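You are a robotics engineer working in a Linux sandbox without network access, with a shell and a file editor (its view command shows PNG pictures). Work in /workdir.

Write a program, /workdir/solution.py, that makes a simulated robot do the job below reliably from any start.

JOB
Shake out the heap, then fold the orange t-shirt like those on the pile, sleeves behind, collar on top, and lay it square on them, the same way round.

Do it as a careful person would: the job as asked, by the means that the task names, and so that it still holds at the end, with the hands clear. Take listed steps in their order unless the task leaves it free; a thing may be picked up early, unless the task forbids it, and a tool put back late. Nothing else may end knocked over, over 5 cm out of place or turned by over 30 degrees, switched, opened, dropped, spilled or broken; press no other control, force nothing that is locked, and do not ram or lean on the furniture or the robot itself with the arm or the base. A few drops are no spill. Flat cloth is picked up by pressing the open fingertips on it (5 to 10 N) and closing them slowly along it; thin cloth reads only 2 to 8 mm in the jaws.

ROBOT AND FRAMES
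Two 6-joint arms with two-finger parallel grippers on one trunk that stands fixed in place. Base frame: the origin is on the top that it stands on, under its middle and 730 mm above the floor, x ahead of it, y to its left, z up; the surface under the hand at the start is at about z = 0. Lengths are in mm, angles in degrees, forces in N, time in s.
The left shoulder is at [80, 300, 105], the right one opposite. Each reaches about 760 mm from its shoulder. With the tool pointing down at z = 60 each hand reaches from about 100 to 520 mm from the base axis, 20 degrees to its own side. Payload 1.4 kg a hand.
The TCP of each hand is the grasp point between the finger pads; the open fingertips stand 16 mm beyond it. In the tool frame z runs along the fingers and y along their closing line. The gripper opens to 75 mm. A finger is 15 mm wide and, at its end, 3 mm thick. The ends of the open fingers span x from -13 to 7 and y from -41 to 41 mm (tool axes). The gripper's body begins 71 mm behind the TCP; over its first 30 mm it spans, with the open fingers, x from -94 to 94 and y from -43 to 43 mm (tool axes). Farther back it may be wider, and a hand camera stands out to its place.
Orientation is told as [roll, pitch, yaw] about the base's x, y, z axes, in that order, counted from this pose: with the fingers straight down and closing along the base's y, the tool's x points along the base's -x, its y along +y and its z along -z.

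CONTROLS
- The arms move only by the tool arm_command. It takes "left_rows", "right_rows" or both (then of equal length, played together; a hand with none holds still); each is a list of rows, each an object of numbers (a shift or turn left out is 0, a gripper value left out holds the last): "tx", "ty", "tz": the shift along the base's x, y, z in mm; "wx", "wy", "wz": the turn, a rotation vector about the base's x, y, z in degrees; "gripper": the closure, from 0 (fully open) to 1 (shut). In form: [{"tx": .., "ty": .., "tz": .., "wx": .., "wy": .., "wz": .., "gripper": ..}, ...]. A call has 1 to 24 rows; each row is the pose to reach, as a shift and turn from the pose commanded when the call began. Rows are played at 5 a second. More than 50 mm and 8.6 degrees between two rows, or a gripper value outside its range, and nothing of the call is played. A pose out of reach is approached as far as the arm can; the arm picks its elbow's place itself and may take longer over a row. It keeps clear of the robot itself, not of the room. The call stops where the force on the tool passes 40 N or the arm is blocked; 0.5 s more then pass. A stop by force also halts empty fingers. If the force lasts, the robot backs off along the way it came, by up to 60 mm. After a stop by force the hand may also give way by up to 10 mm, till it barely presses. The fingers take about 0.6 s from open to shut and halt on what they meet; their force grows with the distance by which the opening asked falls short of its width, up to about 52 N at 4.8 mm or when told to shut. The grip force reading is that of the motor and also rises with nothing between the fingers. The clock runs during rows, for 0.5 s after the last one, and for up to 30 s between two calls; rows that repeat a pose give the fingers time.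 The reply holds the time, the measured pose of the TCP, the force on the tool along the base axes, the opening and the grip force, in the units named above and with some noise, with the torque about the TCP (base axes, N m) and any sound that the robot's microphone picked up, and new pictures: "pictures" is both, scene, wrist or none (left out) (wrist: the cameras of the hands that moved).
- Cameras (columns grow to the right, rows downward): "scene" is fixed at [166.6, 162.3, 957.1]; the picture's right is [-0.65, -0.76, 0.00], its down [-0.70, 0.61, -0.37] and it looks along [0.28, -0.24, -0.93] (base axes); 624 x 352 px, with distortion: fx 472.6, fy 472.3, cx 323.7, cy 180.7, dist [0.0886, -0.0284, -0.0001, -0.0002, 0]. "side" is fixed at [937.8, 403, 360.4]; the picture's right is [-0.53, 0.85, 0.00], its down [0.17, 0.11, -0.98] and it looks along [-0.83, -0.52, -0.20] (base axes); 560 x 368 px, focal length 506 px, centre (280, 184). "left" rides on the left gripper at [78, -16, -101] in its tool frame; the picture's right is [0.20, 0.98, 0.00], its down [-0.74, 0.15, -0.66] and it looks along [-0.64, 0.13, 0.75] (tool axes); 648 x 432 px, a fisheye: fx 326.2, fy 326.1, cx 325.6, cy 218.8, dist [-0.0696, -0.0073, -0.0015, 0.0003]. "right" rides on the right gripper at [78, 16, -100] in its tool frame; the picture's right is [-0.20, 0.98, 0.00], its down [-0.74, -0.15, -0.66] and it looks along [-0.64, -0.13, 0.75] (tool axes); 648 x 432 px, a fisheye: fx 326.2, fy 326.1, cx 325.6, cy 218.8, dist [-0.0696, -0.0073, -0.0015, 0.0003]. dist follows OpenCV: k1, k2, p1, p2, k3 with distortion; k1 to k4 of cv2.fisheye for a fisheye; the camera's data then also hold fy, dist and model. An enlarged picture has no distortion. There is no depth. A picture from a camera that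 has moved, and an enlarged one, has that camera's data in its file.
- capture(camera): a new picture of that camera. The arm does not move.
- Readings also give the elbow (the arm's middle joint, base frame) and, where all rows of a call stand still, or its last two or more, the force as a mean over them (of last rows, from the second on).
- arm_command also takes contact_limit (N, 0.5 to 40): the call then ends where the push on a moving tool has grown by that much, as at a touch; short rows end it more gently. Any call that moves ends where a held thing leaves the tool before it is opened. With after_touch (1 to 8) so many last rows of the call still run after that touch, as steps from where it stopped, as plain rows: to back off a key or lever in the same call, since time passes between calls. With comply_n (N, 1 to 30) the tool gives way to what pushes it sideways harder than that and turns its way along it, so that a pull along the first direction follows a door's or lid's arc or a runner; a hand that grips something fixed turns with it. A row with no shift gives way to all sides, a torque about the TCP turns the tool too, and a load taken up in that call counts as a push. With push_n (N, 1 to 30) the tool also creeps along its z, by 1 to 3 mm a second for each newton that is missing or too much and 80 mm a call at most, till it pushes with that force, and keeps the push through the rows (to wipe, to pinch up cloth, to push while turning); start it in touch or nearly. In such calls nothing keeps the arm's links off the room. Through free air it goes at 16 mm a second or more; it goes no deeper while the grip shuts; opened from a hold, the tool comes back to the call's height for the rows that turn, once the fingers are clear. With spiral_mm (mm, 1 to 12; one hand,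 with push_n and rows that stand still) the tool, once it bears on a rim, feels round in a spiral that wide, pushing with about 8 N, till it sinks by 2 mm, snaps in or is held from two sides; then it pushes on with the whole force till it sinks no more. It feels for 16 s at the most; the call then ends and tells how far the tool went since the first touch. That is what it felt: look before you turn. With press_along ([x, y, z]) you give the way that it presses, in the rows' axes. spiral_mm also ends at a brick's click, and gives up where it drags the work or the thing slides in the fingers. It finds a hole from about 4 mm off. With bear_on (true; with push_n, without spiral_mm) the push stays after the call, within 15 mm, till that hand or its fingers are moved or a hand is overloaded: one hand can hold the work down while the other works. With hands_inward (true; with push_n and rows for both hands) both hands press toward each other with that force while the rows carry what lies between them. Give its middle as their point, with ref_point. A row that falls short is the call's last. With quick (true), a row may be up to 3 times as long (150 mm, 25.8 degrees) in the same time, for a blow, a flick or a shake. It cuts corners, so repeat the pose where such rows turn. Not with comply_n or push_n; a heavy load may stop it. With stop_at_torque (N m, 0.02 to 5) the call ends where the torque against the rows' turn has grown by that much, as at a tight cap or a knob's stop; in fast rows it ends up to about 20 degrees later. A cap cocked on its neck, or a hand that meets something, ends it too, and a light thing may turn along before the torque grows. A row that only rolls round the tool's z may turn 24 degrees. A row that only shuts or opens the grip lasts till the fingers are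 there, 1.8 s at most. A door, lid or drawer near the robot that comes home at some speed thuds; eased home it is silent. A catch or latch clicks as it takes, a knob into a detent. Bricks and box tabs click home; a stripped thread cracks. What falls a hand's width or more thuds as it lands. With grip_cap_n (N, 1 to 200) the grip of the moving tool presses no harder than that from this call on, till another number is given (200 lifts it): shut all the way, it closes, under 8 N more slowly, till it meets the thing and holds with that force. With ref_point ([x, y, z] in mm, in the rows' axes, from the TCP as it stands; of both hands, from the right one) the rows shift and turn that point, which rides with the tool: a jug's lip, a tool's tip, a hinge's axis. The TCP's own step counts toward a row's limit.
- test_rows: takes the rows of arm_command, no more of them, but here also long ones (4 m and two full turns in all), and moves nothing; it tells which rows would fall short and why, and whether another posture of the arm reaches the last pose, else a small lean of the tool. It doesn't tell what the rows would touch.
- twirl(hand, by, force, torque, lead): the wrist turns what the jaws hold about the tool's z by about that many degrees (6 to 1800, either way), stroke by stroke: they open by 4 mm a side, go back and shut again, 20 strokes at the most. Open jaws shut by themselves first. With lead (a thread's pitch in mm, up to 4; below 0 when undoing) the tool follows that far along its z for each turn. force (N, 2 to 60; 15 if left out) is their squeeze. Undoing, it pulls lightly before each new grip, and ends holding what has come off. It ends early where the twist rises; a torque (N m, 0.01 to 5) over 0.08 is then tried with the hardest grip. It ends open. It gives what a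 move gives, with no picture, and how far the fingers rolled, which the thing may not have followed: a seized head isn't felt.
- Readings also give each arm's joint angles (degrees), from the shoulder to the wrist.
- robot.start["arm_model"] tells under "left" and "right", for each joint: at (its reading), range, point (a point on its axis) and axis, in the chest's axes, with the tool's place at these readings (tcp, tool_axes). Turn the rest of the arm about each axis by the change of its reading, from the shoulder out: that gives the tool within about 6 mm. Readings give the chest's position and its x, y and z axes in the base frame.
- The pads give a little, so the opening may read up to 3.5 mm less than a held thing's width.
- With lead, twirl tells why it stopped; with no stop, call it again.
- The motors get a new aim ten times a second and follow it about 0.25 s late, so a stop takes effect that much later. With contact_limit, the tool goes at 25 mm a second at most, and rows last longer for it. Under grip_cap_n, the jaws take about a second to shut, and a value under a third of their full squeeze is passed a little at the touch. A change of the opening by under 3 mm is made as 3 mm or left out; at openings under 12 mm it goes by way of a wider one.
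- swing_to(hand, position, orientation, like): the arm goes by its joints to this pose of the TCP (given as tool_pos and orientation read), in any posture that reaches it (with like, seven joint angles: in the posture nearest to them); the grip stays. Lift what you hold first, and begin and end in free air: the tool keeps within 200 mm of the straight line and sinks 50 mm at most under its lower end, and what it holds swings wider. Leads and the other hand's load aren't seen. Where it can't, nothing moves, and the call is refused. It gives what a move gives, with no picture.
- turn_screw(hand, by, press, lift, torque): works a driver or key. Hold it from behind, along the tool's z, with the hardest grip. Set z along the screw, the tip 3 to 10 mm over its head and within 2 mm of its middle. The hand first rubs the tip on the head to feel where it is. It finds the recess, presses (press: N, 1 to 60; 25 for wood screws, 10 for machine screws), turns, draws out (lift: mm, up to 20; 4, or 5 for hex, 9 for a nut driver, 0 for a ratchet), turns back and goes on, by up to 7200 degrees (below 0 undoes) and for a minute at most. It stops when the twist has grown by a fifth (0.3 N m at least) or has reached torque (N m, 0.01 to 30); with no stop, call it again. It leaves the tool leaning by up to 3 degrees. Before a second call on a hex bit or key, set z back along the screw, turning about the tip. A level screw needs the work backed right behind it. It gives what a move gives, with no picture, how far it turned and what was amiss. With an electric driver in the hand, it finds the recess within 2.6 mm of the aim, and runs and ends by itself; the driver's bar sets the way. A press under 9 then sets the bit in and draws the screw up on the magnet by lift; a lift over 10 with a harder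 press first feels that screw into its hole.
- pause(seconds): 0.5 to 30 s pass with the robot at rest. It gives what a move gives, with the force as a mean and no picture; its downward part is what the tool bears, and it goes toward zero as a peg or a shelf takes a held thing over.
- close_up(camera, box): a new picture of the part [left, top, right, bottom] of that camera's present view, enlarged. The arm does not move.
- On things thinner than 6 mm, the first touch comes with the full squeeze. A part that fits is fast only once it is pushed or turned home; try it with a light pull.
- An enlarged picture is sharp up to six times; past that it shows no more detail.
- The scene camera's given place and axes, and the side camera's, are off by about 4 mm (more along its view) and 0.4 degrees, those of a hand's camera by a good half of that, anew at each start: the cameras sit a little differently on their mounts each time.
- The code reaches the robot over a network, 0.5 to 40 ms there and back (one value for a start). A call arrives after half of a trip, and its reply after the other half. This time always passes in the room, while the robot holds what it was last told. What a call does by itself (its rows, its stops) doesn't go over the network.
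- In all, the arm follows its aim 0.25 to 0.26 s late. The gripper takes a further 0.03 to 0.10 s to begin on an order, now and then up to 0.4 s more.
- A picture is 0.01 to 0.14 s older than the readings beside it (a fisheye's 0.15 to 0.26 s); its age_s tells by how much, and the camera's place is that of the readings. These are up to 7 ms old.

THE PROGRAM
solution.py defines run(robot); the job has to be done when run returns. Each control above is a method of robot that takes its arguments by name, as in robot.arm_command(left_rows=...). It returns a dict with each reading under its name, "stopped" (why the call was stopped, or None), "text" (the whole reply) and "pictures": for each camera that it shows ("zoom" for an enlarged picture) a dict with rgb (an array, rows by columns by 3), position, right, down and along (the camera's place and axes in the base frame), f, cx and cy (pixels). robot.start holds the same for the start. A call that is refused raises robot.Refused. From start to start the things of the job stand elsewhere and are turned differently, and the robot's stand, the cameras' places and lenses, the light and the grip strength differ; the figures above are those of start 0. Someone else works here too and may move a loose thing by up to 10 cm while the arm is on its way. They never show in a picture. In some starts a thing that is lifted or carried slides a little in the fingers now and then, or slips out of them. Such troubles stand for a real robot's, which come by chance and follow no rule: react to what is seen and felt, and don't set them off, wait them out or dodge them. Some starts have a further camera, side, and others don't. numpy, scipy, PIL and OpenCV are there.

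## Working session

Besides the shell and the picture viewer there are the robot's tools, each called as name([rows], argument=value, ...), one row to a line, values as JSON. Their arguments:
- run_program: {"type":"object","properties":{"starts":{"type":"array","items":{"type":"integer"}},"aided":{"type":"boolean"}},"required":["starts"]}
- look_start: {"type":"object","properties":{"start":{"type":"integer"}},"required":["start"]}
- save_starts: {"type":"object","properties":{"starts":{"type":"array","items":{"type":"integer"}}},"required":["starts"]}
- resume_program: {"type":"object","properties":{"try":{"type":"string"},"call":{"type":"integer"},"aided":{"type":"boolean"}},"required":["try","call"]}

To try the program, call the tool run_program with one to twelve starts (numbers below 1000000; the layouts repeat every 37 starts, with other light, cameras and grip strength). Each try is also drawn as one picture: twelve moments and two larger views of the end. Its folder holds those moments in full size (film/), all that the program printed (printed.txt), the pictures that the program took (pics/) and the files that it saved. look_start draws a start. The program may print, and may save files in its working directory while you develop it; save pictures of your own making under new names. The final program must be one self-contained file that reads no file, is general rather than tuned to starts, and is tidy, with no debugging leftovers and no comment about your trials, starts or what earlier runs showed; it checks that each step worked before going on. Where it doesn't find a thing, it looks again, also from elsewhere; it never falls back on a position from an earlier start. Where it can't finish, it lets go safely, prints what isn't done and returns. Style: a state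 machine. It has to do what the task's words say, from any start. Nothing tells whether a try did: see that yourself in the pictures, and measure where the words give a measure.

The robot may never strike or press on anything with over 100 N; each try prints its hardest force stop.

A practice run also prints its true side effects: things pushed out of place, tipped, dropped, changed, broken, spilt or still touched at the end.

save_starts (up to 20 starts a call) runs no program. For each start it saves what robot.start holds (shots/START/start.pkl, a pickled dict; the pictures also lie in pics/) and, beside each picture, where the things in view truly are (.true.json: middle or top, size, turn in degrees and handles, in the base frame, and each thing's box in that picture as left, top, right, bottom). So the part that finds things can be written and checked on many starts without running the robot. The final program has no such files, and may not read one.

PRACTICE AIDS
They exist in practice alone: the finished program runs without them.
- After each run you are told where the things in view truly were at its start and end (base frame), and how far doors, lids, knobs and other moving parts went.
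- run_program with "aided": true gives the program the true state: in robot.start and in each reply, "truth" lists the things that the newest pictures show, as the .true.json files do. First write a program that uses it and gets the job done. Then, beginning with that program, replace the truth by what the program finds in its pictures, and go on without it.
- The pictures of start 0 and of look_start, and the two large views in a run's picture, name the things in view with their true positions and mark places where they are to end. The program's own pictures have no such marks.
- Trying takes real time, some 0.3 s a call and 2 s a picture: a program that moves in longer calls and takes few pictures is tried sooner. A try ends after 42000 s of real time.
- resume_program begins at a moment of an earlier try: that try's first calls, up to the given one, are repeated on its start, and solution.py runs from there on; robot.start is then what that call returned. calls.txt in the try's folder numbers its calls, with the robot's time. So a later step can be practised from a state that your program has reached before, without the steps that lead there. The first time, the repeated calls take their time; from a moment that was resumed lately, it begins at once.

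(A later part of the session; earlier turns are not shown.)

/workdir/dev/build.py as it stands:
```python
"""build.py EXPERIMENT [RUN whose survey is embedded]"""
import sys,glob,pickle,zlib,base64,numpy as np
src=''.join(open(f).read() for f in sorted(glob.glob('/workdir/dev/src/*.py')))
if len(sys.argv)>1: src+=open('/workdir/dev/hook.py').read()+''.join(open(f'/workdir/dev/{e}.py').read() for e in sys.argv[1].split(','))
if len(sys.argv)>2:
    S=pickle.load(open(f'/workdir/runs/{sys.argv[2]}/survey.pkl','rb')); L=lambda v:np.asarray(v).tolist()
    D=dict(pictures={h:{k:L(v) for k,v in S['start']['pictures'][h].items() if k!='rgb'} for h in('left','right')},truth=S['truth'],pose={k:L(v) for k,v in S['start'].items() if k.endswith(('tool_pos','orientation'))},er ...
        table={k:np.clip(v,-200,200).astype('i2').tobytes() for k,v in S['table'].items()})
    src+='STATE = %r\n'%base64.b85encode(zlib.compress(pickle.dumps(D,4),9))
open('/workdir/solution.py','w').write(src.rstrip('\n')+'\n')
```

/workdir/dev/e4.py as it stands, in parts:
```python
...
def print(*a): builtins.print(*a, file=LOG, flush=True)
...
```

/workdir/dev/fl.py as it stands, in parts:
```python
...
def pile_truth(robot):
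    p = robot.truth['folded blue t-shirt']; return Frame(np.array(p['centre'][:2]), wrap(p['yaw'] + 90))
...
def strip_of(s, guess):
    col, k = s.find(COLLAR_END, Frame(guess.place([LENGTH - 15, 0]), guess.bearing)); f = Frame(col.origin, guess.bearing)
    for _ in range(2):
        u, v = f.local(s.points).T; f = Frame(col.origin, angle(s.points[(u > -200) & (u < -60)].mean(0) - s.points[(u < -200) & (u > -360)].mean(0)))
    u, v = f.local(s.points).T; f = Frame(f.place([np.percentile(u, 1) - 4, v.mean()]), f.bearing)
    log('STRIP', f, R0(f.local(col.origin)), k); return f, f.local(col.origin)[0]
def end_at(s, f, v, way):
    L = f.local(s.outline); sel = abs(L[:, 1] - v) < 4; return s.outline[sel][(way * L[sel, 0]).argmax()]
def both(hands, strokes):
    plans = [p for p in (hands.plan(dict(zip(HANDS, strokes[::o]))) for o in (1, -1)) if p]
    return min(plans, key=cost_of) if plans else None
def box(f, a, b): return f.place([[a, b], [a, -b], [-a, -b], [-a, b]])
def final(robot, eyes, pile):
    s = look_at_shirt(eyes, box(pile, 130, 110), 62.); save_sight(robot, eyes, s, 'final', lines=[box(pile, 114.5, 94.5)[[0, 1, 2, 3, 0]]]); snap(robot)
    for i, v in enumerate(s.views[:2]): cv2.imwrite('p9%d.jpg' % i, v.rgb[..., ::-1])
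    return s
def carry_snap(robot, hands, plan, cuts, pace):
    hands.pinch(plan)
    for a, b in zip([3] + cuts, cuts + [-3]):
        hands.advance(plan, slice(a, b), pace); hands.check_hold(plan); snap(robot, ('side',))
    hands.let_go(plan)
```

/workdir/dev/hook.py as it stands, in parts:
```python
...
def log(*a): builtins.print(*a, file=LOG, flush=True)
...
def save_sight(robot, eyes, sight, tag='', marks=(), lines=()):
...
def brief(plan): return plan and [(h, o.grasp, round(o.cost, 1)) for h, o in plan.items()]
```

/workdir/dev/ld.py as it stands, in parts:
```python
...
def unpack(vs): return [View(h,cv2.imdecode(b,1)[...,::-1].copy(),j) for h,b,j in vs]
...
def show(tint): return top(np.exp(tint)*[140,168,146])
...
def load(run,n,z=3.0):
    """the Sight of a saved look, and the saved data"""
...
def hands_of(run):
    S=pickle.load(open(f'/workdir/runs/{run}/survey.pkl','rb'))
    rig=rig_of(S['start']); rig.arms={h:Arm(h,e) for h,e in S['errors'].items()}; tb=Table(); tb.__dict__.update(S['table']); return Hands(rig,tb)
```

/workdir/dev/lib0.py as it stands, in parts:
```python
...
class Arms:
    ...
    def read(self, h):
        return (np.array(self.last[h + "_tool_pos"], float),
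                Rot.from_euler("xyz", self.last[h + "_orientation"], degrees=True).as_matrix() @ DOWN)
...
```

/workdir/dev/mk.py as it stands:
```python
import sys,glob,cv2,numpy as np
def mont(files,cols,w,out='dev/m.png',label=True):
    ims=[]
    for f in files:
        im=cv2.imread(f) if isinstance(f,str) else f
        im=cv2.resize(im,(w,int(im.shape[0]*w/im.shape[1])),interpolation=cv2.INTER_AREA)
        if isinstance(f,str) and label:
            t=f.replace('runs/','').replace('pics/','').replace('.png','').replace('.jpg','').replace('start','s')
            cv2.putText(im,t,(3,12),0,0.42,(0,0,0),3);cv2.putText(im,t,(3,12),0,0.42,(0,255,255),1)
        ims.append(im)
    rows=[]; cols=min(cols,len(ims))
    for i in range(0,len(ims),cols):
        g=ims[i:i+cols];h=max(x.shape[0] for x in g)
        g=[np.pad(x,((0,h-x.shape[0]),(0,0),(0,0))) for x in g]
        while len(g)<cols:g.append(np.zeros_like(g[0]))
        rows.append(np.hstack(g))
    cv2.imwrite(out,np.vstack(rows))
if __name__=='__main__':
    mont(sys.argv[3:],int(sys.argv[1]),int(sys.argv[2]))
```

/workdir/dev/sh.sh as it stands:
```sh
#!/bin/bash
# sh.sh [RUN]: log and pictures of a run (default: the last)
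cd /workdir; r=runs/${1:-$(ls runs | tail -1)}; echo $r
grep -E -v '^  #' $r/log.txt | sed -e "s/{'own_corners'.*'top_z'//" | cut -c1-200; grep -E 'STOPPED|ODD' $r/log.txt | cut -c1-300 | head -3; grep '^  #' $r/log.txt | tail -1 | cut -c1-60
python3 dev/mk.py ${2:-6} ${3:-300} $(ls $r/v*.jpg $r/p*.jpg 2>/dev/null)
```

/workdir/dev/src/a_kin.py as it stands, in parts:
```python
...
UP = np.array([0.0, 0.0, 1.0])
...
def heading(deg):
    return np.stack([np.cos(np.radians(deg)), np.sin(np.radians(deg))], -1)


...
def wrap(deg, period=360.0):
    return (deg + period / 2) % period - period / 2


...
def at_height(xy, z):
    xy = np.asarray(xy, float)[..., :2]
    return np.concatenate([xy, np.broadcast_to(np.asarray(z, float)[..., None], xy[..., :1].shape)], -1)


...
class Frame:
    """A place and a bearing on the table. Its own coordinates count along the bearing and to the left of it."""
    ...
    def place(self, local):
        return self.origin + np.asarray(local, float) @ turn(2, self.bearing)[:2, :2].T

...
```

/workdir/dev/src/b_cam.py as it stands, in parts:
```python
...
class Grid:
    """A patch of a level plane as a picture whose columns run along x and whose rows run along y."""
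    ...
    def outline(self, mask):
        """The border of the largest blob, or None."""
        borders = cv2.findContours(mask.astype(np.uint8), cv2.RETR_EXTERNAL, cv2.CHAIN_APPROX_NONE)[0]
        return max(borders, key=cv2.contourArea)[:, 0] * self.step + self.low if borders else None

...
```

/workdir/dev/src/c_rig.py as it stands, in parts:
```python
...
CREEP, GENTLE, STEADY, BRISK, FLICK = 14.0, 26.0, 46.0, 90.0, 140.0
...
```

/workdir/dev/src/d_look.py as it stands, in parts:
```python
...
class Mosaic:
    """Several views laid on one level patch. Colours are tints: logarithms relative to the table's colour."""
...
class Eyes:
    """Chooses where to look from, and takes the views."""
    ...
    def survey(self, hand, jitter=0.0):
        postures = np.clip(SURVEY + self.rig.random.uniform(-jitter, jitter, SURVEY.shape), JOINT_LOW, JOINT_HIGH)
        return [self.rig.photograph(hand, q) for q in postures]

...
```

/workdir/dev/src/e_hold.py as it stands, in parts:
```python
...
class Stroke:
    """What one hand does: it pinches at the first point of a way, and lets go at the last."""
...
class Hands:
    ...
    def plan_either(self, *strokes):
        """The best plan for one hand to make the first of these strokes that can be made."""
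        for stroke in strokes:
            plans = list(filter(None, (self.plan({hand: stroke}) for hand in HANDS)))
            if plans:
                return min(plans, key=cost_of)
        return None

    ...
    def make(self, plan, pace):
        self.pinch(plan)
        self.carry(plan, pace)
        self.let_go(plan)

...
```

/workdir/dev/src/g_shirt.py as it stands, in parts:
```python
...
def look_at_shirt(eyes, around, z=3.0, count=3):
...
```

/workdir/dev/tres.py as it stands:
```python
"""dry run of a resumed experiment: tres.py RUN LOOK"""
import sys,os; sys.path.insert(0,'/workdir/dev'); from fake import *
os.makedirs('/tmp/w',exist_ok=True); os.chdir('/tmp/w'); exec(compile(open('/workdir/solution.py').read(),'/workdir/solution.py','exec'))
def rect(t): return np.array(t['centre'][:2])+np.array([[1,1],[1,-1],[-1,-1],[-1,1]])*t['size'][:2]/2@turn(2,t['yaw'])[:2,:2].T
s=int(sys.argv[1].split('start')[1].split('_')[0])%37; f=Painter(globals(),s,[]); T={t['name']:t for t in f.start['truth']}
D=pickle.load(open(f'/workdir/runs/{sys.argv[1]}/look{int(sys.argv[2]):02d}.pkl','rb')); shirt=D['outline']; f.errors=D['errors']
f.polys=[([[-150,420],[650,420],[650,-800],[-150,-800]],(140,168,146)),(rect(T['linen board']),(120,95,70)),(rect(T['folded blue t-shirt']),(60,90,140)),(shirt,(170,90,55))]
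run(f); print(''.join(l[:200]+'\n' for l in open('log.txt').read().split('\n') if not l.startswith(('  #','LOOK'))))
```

View /workdir/dev/m.png

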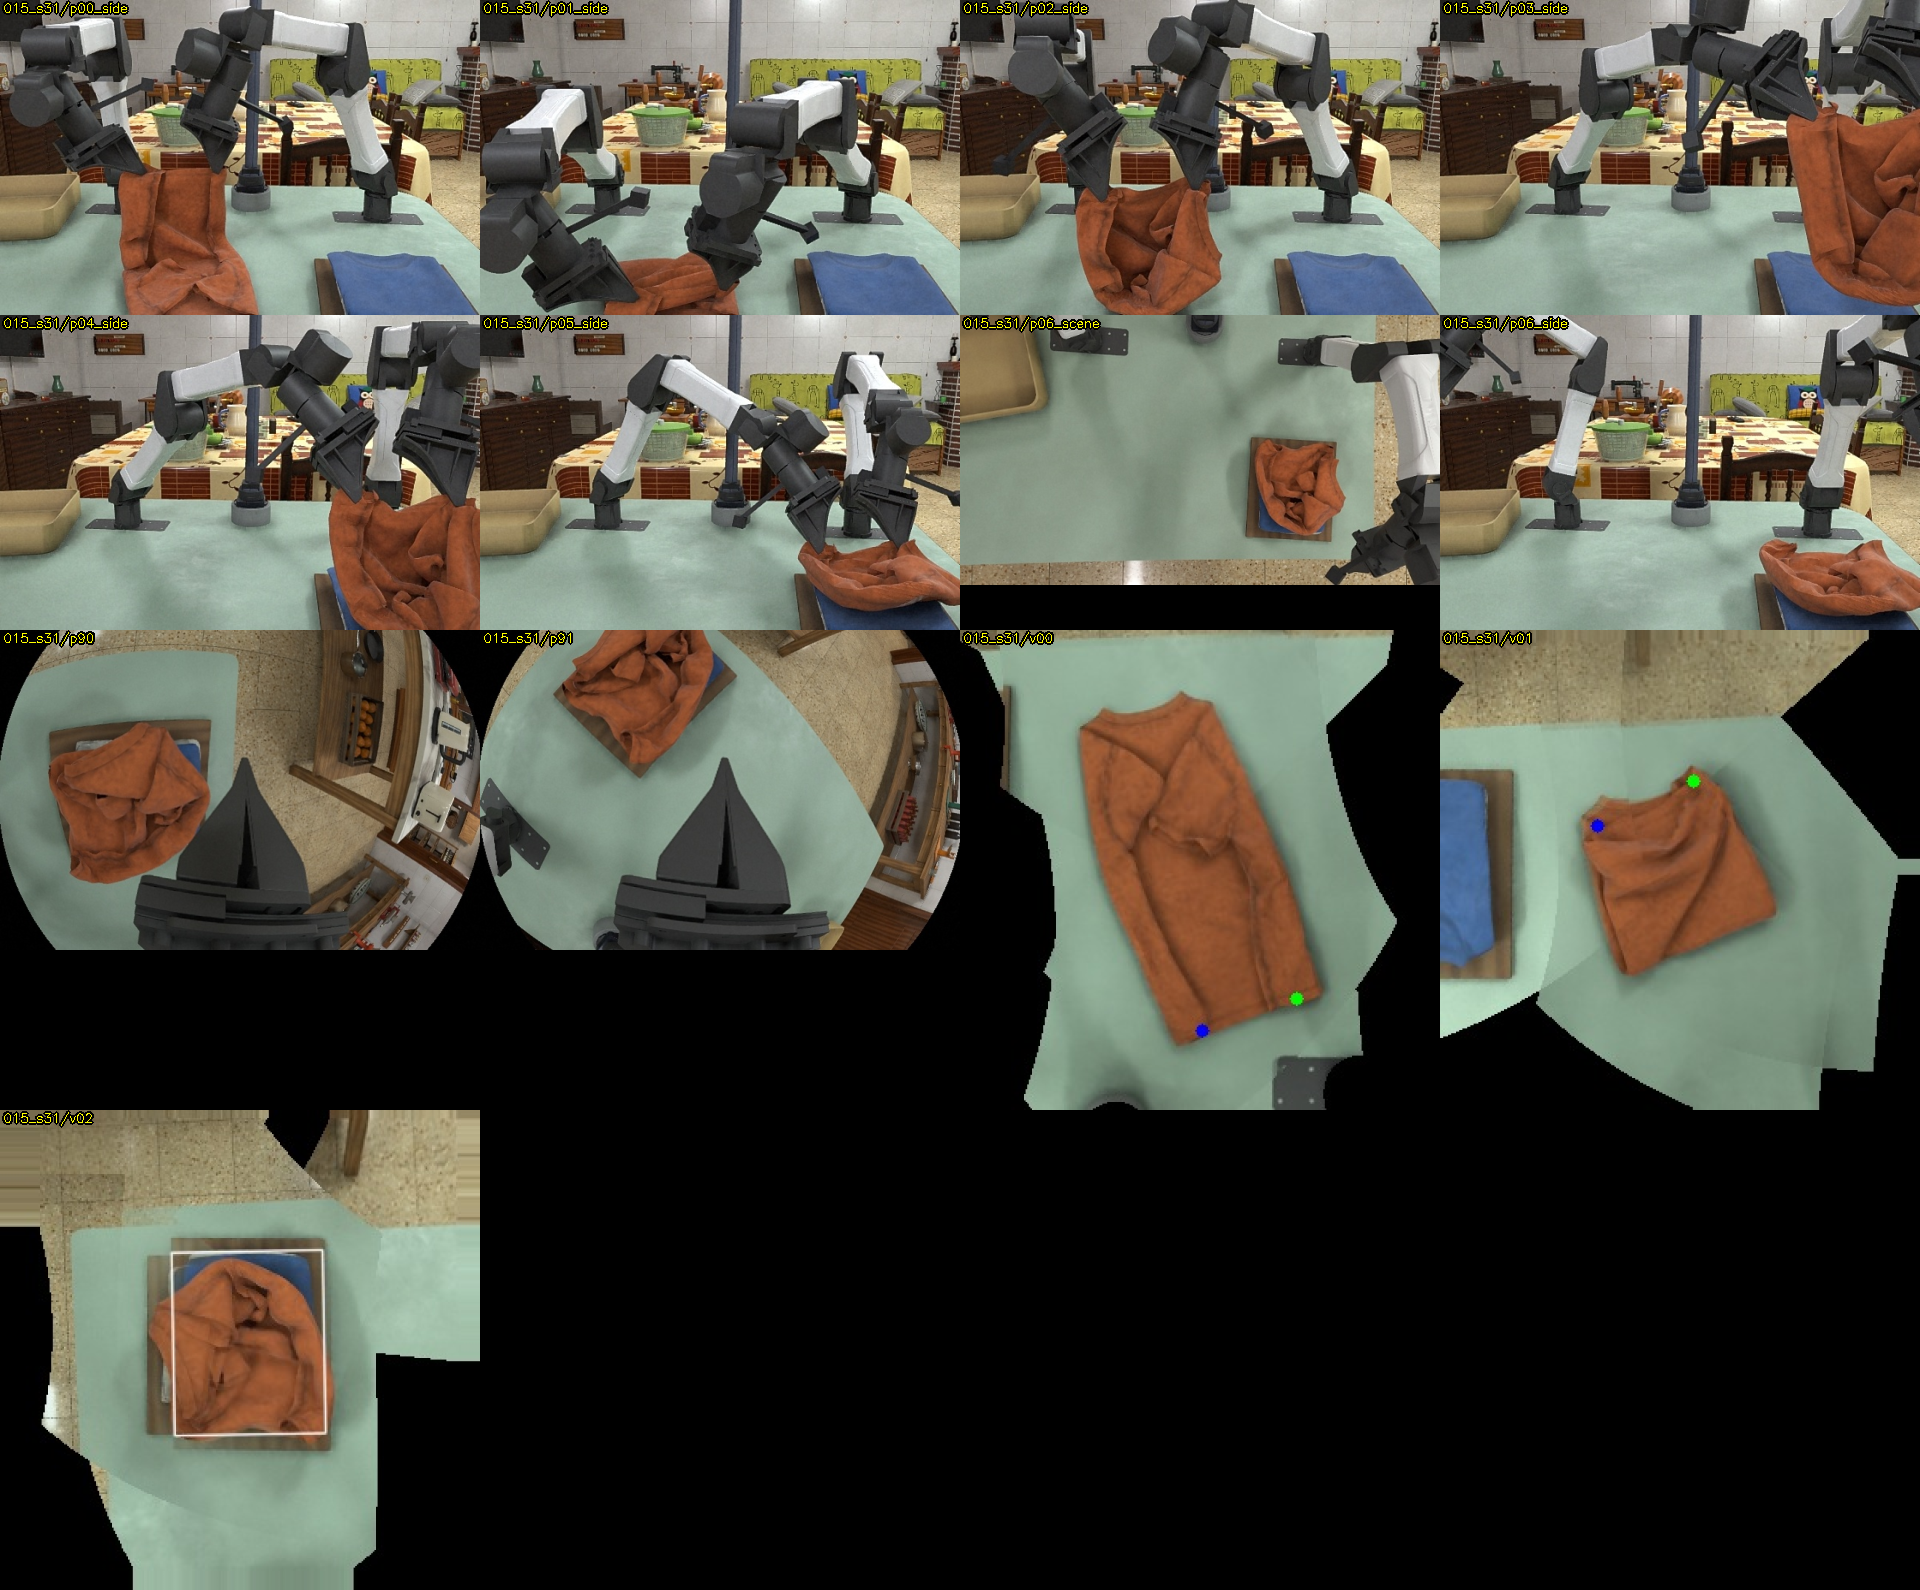

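```bash
cd /workdir; cat > dev/f3.py <<'E'
def main(robot, rig, eyes, table, hands):
    g = Frame(np.array([155., -165.]), 18.); s = look_at_shirt(eyes, g.place([[0, 100], [0, -100], [420, 100], [420, -100]]), 6.); f, length = strip_of(s, g); ax = heading(f.bearing)
    f = Frame(f.place([0, -10]), f.bearing); pile = pile_truth(robot); pile = Frame(pile.origin, wrap(pile.bearing + 180)); sts = []
    for v in (72, -72):
        a = end_at(s, f, v, 1) - 8 * ax; sh = np.linspace(0, 1, 6)[1:, None]
        lift = at_height(a - 230 * sh ** 1.3 * ax, 4 + 480 * sh[:, 0])
        K = np.array([[-70, 440], [-10, 395], [55, 340], [115, 285], [110, 255], [50, 220], [-20, 170], [-70, 120], [-95, 72]], float)
        lay = at_height(pile.place(np.c_[K[:, 0], 0 * K[:, 0] + v]), K[:, 1]); over = np.linspace(lift[-1], lay[0] + 40 * UP, 4)[1:]
        way = np.vstack([at_height(a, 3.), lift, over, lay])
        sts.append(Stroke(way, np.r_[[f.bearing] * 6, np.linspace(f.bearing, pile.bearing, 3), [pile.bearing] * 9], 30., slant=np.r_[[0] * 6, [40] * 12], opening=45., keep=np.r_[np.linspace(1, 0, 6), [0] * 12], wipe=at_height(-25 * heading(pile.bearing), 5.)))
    plan = both(hands, sts); log(brief(plan)); save_sight(robot, eyes, s, 'carry', [st.way[0] for st in sts])
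    carry_snap(robot, hands, plan, [8, 11, 13, 15, 18], GENTLE * 1.4); final(robot, eyes, pile)
E
python3 dev/build.py fl,f3 010_start31; time python3 dev/tres.py 013_start31 8
```

```text
STRIP Frame(origin=array([ 152. , -173.1]), bearing=22.66789581112347) [394, -18] 1.7488420606524542
[('left', (-90.0, 0.0, 14.0), 0.7), ('right', (90.0, -15.0, 21.0), 1.6)]


real	0m2.545s
user	0m3.094s
sys	0m0.273s
```

resume_program(try="013_start31", call=197, aided=true)

```text
start 31: the program ran to its end; ended at 447 s after 32 calls; force stops 0; side effects: none; picture: runs/016_start31/film.png
truly, at the start (base frame, mm): orange t-shirt middle [390.0, -182.0, 32.0], its own corners (two of the hem, then the upper outer ends) [[380.0, -226.0, 2.0], [375.0, -163.0, 1.0], [370.0, -85.0, 1.0], [453.0, -205.0, 1.0]], the middle of its top edge [374.0, -152.0, 51.0], 20% lying open; folded blue t-shirt middle [430.0, 248.0, 39.0], turned 91.0 degrees; folded white t-shirt middle [431.0, 258.0, 18.0], turned 88.0 degrees; linen board middle [431.0, 253.0, 4.0], turned 89.0 degrees; small wash basket middle [139.0, -550.0, 33.0], turned 103.0 degrees
truly, at the end (base frame, mm): orange t-shirt middle [422.0, 241.0, 64.0], its own corners (two of the hem, then the upper outer ends) [[343.0, 227.0, 60.0], [353.0, 330.0, 60.0], [378.0, 237.0, 72.0], [390.0, 201.0, 63.0]], the middle of its top edge [306.0, 237.0, 43.0], 30% lying open; folded blue t-shirt middle [430.0, 248.0, 39.0], turned 91.0 degrees; folded white t-shirt middle [431.0, 258.0, 18.0], turned 88.0 degrees; linen board middle [431.0, 253.0, 4.0], turned 89.0 degrees; small wash basket middle [139.0, -550.0, 33.0], turned 103.0 degrees
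```

```bash
cd /workdir; dev/sh.sh "" 4 420
```

```text
runs/016_start31
STRIP Frame(origin=array([ 145.8, -170.7]), bearing=21.126904659645653) [396, -13] 2.007744228280734
[('left', (-90.0, 0.0, 14.0), 0.7), ('right', (90.0, -15.0, 21.0), 1.6)]
LOOK 0 carry call 8 area 80000 : 37, 'lies_open': 0.57}
LOOK 1 final call 30 area 40496 : 87, 'lies_open': 0.3}
  #29 t=446.4 (+2.3, 9 rows, real 202) l [554, 305, 285] F[0
```

View /workdir/dev/m.png

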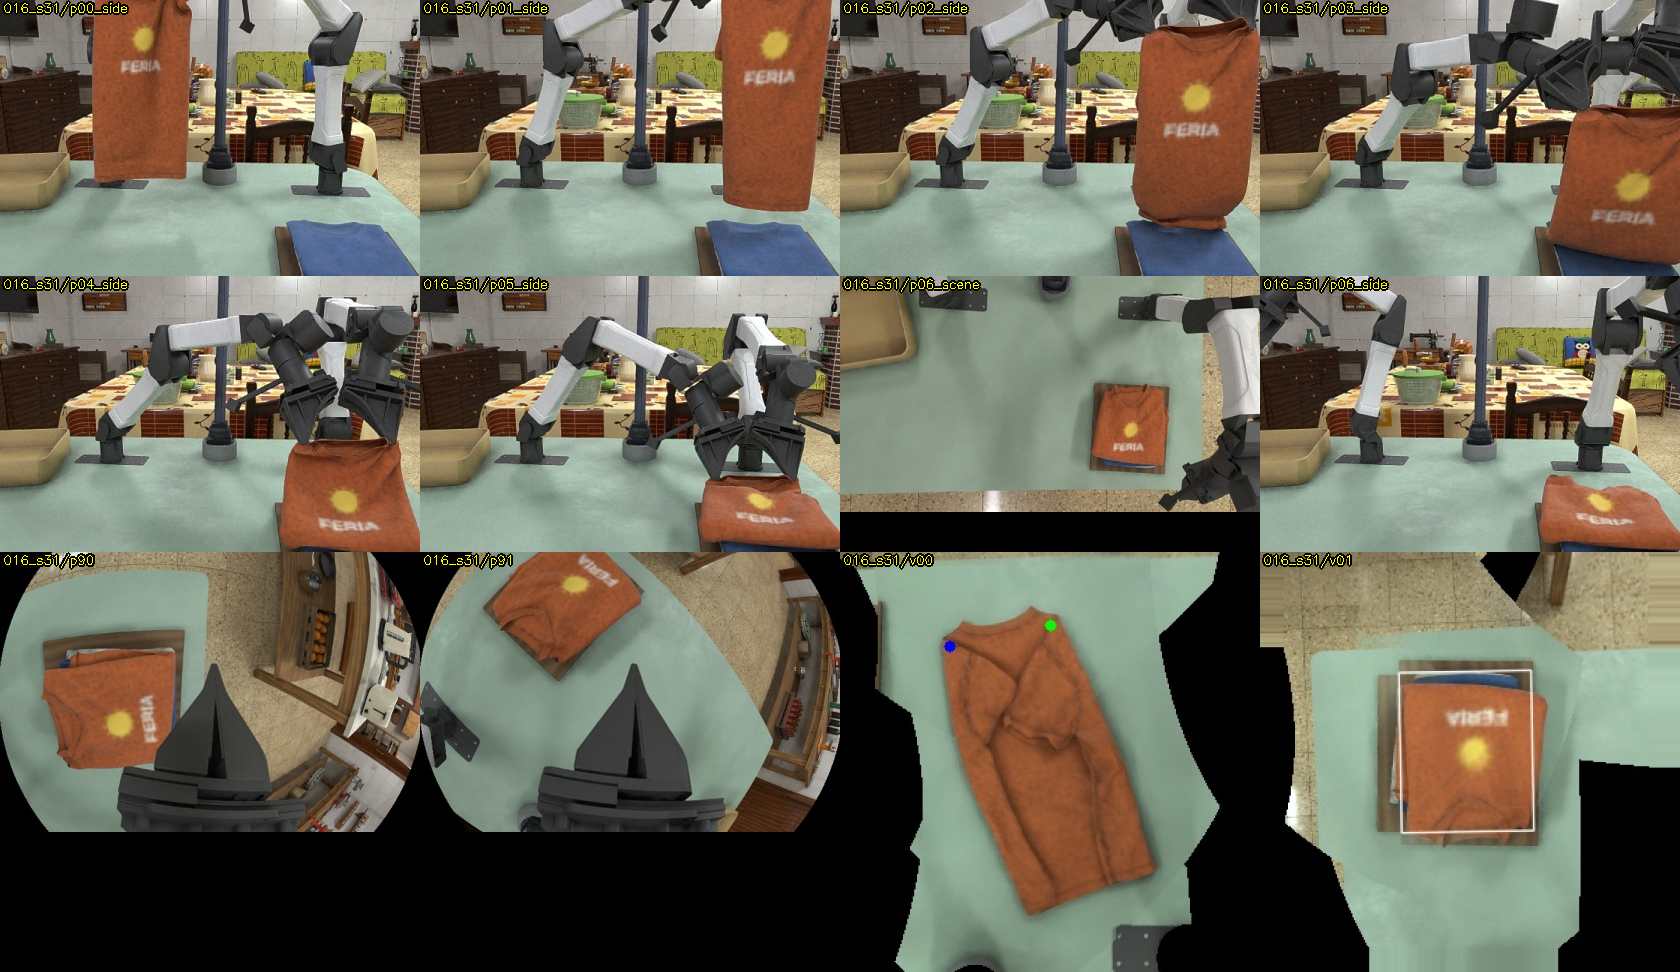

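```bash
cd /workdir; cat > dev/f4.py <<'E'
def main(robot, rig, eyes, table, hands):
    g = Frame(np.array([155., -165.]), 18.); s = look_at_shirt(eyes, g.place([[0, 100], [0, -100], [420, 100], [420, -100]]), 6.); f, length = strip_of(s, g); ax = heading(f.bearing)
    f = Frame(f.place([0, -10]), f.bearing); pile = pile_truth(robot); pile = Frame(pile.origin, wrap(pile.bearing + 180)); sts = []
    for v in (0,):
        a = end_at(s, f, v, 1) - 28 * ax; sh = np.linspace(0, 1, 6)[1:, None]
        lift = at_height(a - 230 * sh ** 1.3 * ax, 4 + 480 * sh[:, 0])
        K = np.array([[-55, 440], [5, 395], [70, 340], [130, 285], [125, 255], [65, 220], [-5, 170], [-55, 120], [-75, 76]], float)
        lay = at_height(pile.place(np.c_[K[:, 0], 0 * K[:, 0] + v]), K[:, 1]); over = np.linspace(lift[-1], lay[0] + 40 * UP, 4)[1:]
        way = np.vstack([at_height(a, 2.), lift, over, lay])
        sts.append(Stroke(way, np.r_[[f.bearing] * 6, np.linspace(f.bearing, pile.bearing, 3), [pile.bearing] * 9], 15., slant=np.r_[[0] * 6, [40] * 12], opening=70., keep=np.r_[np.linspace(1, 0, 6), [0] * 12], wipe=at_height(-25 * heading(pile.bearing), 5.)))
    plan = hands.plan_either(*sts); log(brief(plan)); save_sight(robot, eyes, s, 'carry', [st.way[0] for st in sts])
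    carry_snap(robot, hands, plan, [8, 11, 13, 15, 18], GENTLE * 1.4); final(robot, eyes, pile)
E
python3 dev/build.py fl,f4 010_start31; python3 dev/tres.py 013_start31 8
```

```text
STRIP Frame(origin=array([ 152. , -173.1]), bearing=22.66789581112347) [394, -18] 1.7488420606524542
[('right', (90.0, 0.0, 21.0), 1.6)]
```

resume_program(try="013_start31", call=197)

```text
start 31: the program ran to its end; ended at 446 s after 32 calls; force stops 0; side effects: none; picture: runs/017_start31/film.png
truly, at the start (base frame, mm): orange t-shirt middle [390.0, -182.0, 32.0], its own corners (two of the hem, then the upper outer ends) [[380.0, -226.0, 2.0], [375.0, -163.0, 1.0], [370.0, -85.0, 1.0], [453.0, -205.0, 1.0]], the middle of its top edge [374.0, -152.0, 51.0], 20% lying open; folded blue t-shirt middle [430.0, 248.0, 39.0], turned 91.0 degrees; folded white t-shirt middle [431.0, 258.0, 18.0], turned 88.0 degrees; linen board middle [431.0, 253.0, 4.0], turned 89.0 degrees; small wash basket middle [139.0, -550.0, 33.0], turned 103.0 degrees
truly, at the end (base frame, mm): orange t-shirt middle [462.0, 247.0, 72.0], its own corners (two of the hem, then the upper outer ends) [[401.0, 243.0, 51.0], [385.0, 324.0, 67.0], [494.0, 310.0, 67.0], [530.0, 190.0, 50.0]], the middle of its top edge [357.0, 241.0, 88.0], 22% lying open; folded blue t-shirt middle [430.0, 248.0, 39.0], turned 91.0 degrees; folded white t-shirt middle [431.0, 258.0, 18.0], turned 88.0 degrees; linen board middle [431.0, 253.0, 4.0], turned 89.0 degrees; small wash basket middle [139.0, -550.0, 33.0], turned 103.0 degrees
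```

```bash
cd /workdir; dev/sh.sh "" 4 400
```

```text
runs/017_start31
STRIP Frame(origin=array([ 145.9, -171.3]), bearing=21.399028894583275) [396, -16] 1.8528631747760314
[('right', (90.0, 0.0, 14.0), 1.5)]
LOOK 0 carry call 8 area 79860 : 102, 'lies_open': 0.2}
LOOK 1 final call 30 area 30808 : 102, 'lies_open': 0.2}
  #29 t=445.8 (+2.4, 9 rows, real 180) l [553, 305, 284] F[-
```

View /workdir/dev/m.png

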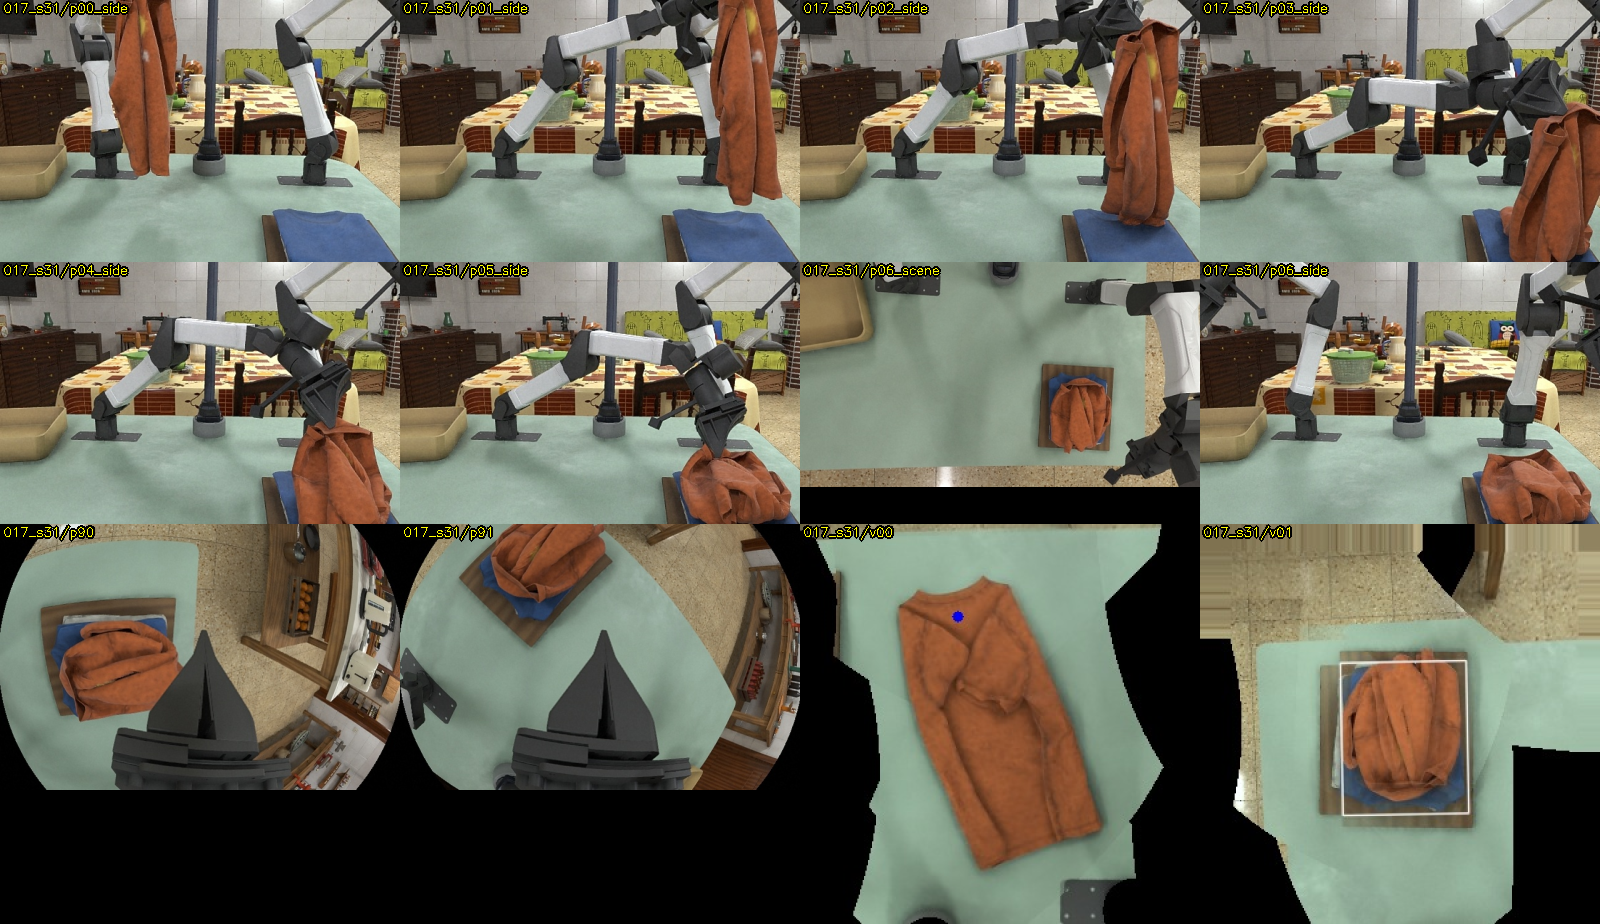

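```bash
cd /workdir; cat >> dev/fl.py <<'E'
def layfold(robot, hands, eyes, s, f, pile, z, cuts=[18]):
    sts = []; ax = heading(f.bearing)
    for v in (72, -72):
        a = end_at(s, f, v, 1) - 8 * ax; sh = np.linspace(0, 1, 6)[1:, None]
        lift = at_height(a - 230 * sh ** 1.3 * ax, 4 + (430 + z) * sh[:, 0])
        K = np.array([[-70, 440], [-10, 395], [55, 340], [115, 285], [110, 255], [50, 220], [-20, 170], [-70, 120], [-95, 72]], float) + [18, z - 50]
        lay = at_height(pile.place(np.c_[K[:, 0], 0 * K[:, 0] + v]), K[:, 1]); over = np.linspace(lift[-1], lay[0] + 40 * UP, 4)[1:]
        sts.append(Stroke(np.vstack([at_height(a, 3.), lift, over, lay]), np.r_[[f.bearing] * 6, np.linspace(f.bearing, pile.bearing, 3), [pile.bearing] * 9], 30., slant=np.r_[[0] * 6, [40] * 12], opening=45., keep=np.r_[np.linspace(1, 0, 6), [0] * 12], wipe=at_height(-25 * heading(pile.bearing), 5.)))
    plan = both(hands, sts); log(brief(plan)); hands.make(plan, GENTLE * 1.4)
def packet_of(s, guess):
    (c, _, a) = cv2.minAreaRect(s.outline.astype('f4')); return Frame(np.array(c), guess.bearing + wrap(a - guess.bearing, 90))
E
cat > dev/f5.py <<'E'
def main(robot, rig, eyes, table, hands):
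    g = Frame(np.array([155., -165.]), 18.); s = look_at_shirt(eyes, g.place([[0, 100], [0, -100], [420, 100], [420, -100]]), 6.); f, length = strip_of(s, g)
    f = Frame(f.place([0, -10]), f.bearing); pile = pile_truth(robot); pile = Frame(pile.origin, wrap(pile.bearing + 180)); spot = Frame(np.array([300., -30.]), 10.)
    layfold(robot, hands, eyes, s, f, spot, 0.)
    s = look_at_shirt(eyes, box(spot, 120, 100), 12.); f = packet_of(s, spot); ax = heading(f.bearing)
    a = end_at(s, f, 0, 1) - 10 * ax; sh = np.linspace(0, 1, 5)[1:, None]; lift = at_height(a - 100 * sh ** 1.3 * ax, 4 + 300 * sh[:, 0]); sh = np.linspace(1, 0, 6)
    lay = at_height(pile.place(np.c_[105 - 240 * sh, 0 * sh]), 62 + 200 * sh); over = np.linspace(lift[-1], lay[0] + 40 * UP, 4)[1:]
    st = Stroke(np.vstack([at_height(a, 4.), lift, over, lay]), np.r_[[f.bearing] * 5, np.linspace(f.bearing, pile.bearing, 3), [pile.bearing] * 6], 0., opening=64.)
    plan = hands.plan({'left': st}); log(brief(plan)); save_sight(robot, eyes, s, 'carry', [a])
    carry_snap(robot, hands, plan, [4, 7, 10, 13, 16], GENTLE * 1.4); final(robot, eyes, pile)
E
python3 dev/build.py fl,f5 010_start31; python3 dev/tres.py 013_start31 8 | head -5; cat > dev/t.py <<'E'
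exec(open('dev/ld.py').read())
ims=[]
for s in (4,25,6):
    S=pickle.load(open(f'runs/010_start{s}/survey.pkl','rb')); h=hands_of(f'010_start{s}'); eyes=Eyes.__new__(Eyes); eyes.rig=h.rig; eyes.table_colour=S['colour']
    g=Grid([[-400,-750],[700,650]],0,2.5); im=show(Mosaic(eyes,unpack(S['views']),g,10.).tint); ims.append(im); print(s,S['truth']['folded blue t-shirt'])
mont(ims,3,560,'dev/m0.png')
E
python3 dev/t.py
```

```text
STRIP Frame(origin=array([ 152. , -173.1]), bearing=22.66789581112347) [394, -18] 1.7488420606524542
[('left', (90.0, -30.0, -7.0), 21.2), ('right', (90.0, -15.0, 28.0), 2.5)]
[('left', (-90.0, -0.0, 28.0), 1.6)]


4 {'name': 'folded blue t-shirt', 'centre': [-118.0, 259.0, 39.0], 'size': [189.0, 229.0, 21.0], 'yaw': -178.0, 'tilt': 0, 'foot_top_z': [29.0, 50.0]}
25 {'name': 'folded blue t-shirt', 'centre': [-148.0, 180.0, 39.0], 'size': [189.0, 229.0, 21.0], 'yaw': -123.0, 'tilt': 0, 'foot_top_z': [29.0, 50.0]}
6 {'name': 'folded blue t-shirt', 'centre': [125.0, -533.0, 39.0], 'size': [189.0, 229.0, 21.0], 'yaw': -98.0, 'tilt': 0, 'foot_top_z': [29.0, 50.0]}
```

resume_program(try="013_start31", call=197)

```text
start 31: the program ran to its end; ended at 474 s after 44 calls; force stops 0; side effects: none; picture: runs/018_start31/film.png
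truly, at the start (base frame, mm): orange t-shirt middle [390.0, -182.0, 32.0], its own corners (two of the hem, then the upper outer ends) [[380.0, -226.0, 2.0], [375.0, -163.0, 1.0], [370.0, -85.0, 1.0], [453.0, -205.0, 1.0]], the middle of its top edge [374.0, -152.0, 51.0], 20% lying open; folded blue t-shirt middle [430.0, 248.0, 39.0], turned 91.0 degrees; folded white t-shirt middle [431.0, 258.0, 18.0], turned 88.0 degrees; linen board middle [431.0, 253.0, 4.0], turned 89.0 degrees; small wash basket middle [139.0, -550.0, 33.0], turned 103.0 degrees
truly, at the end (base frame, mm): orange t-shirt middle [413.0, 243.0, 65.0], its own corners (two of the hem, then the upper outer ends) [[331.0, 210.0, 51.0], [376.0, 311.0, 54.0], [312.0, 321.0, 42.0], [306.0, 148.0, 10.0]], the middle of its top edge [321.0, 243.0, 65.0], 29% lying open; folded blue t-shirt middle [430.0, 248.0, 39.0], turned 91.0 degrees; folded white t-shirt middle [431.0, 258.0, 18.0], turned 88.0 degrees; linen board middle [431.0, 253.0, 4.0], turned 89.0 degrees; small wash basket middle [139.0, -550.0, 33.0], turned 103.0 degrees
```

```bash
cd /workdir; dev/sh.sh "" 4 400
```

```text
runs/018_start31
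STRIP Frame(origin=array([ 146., -170.]), bearing=20.93068636781677) [397, -13] 2.01438449956494
[('left', (90.0, -30.0, -14.0), 21.0), ('right', (90.0, -15.0, 21.0), 1.7)]
[('left', (-90.0, -0.0, 7.0), 0.6)]
LOOK 0 carry call 22 area 52416 : 102, 'lies_open': 0.2}
LOOK 1 final call 42 area 39952 : 102, 'lies_open': 0.2}
  #41 t=473.6 (+2.3, 9 rows, real 279) l [554, 305, 284] F[-
```

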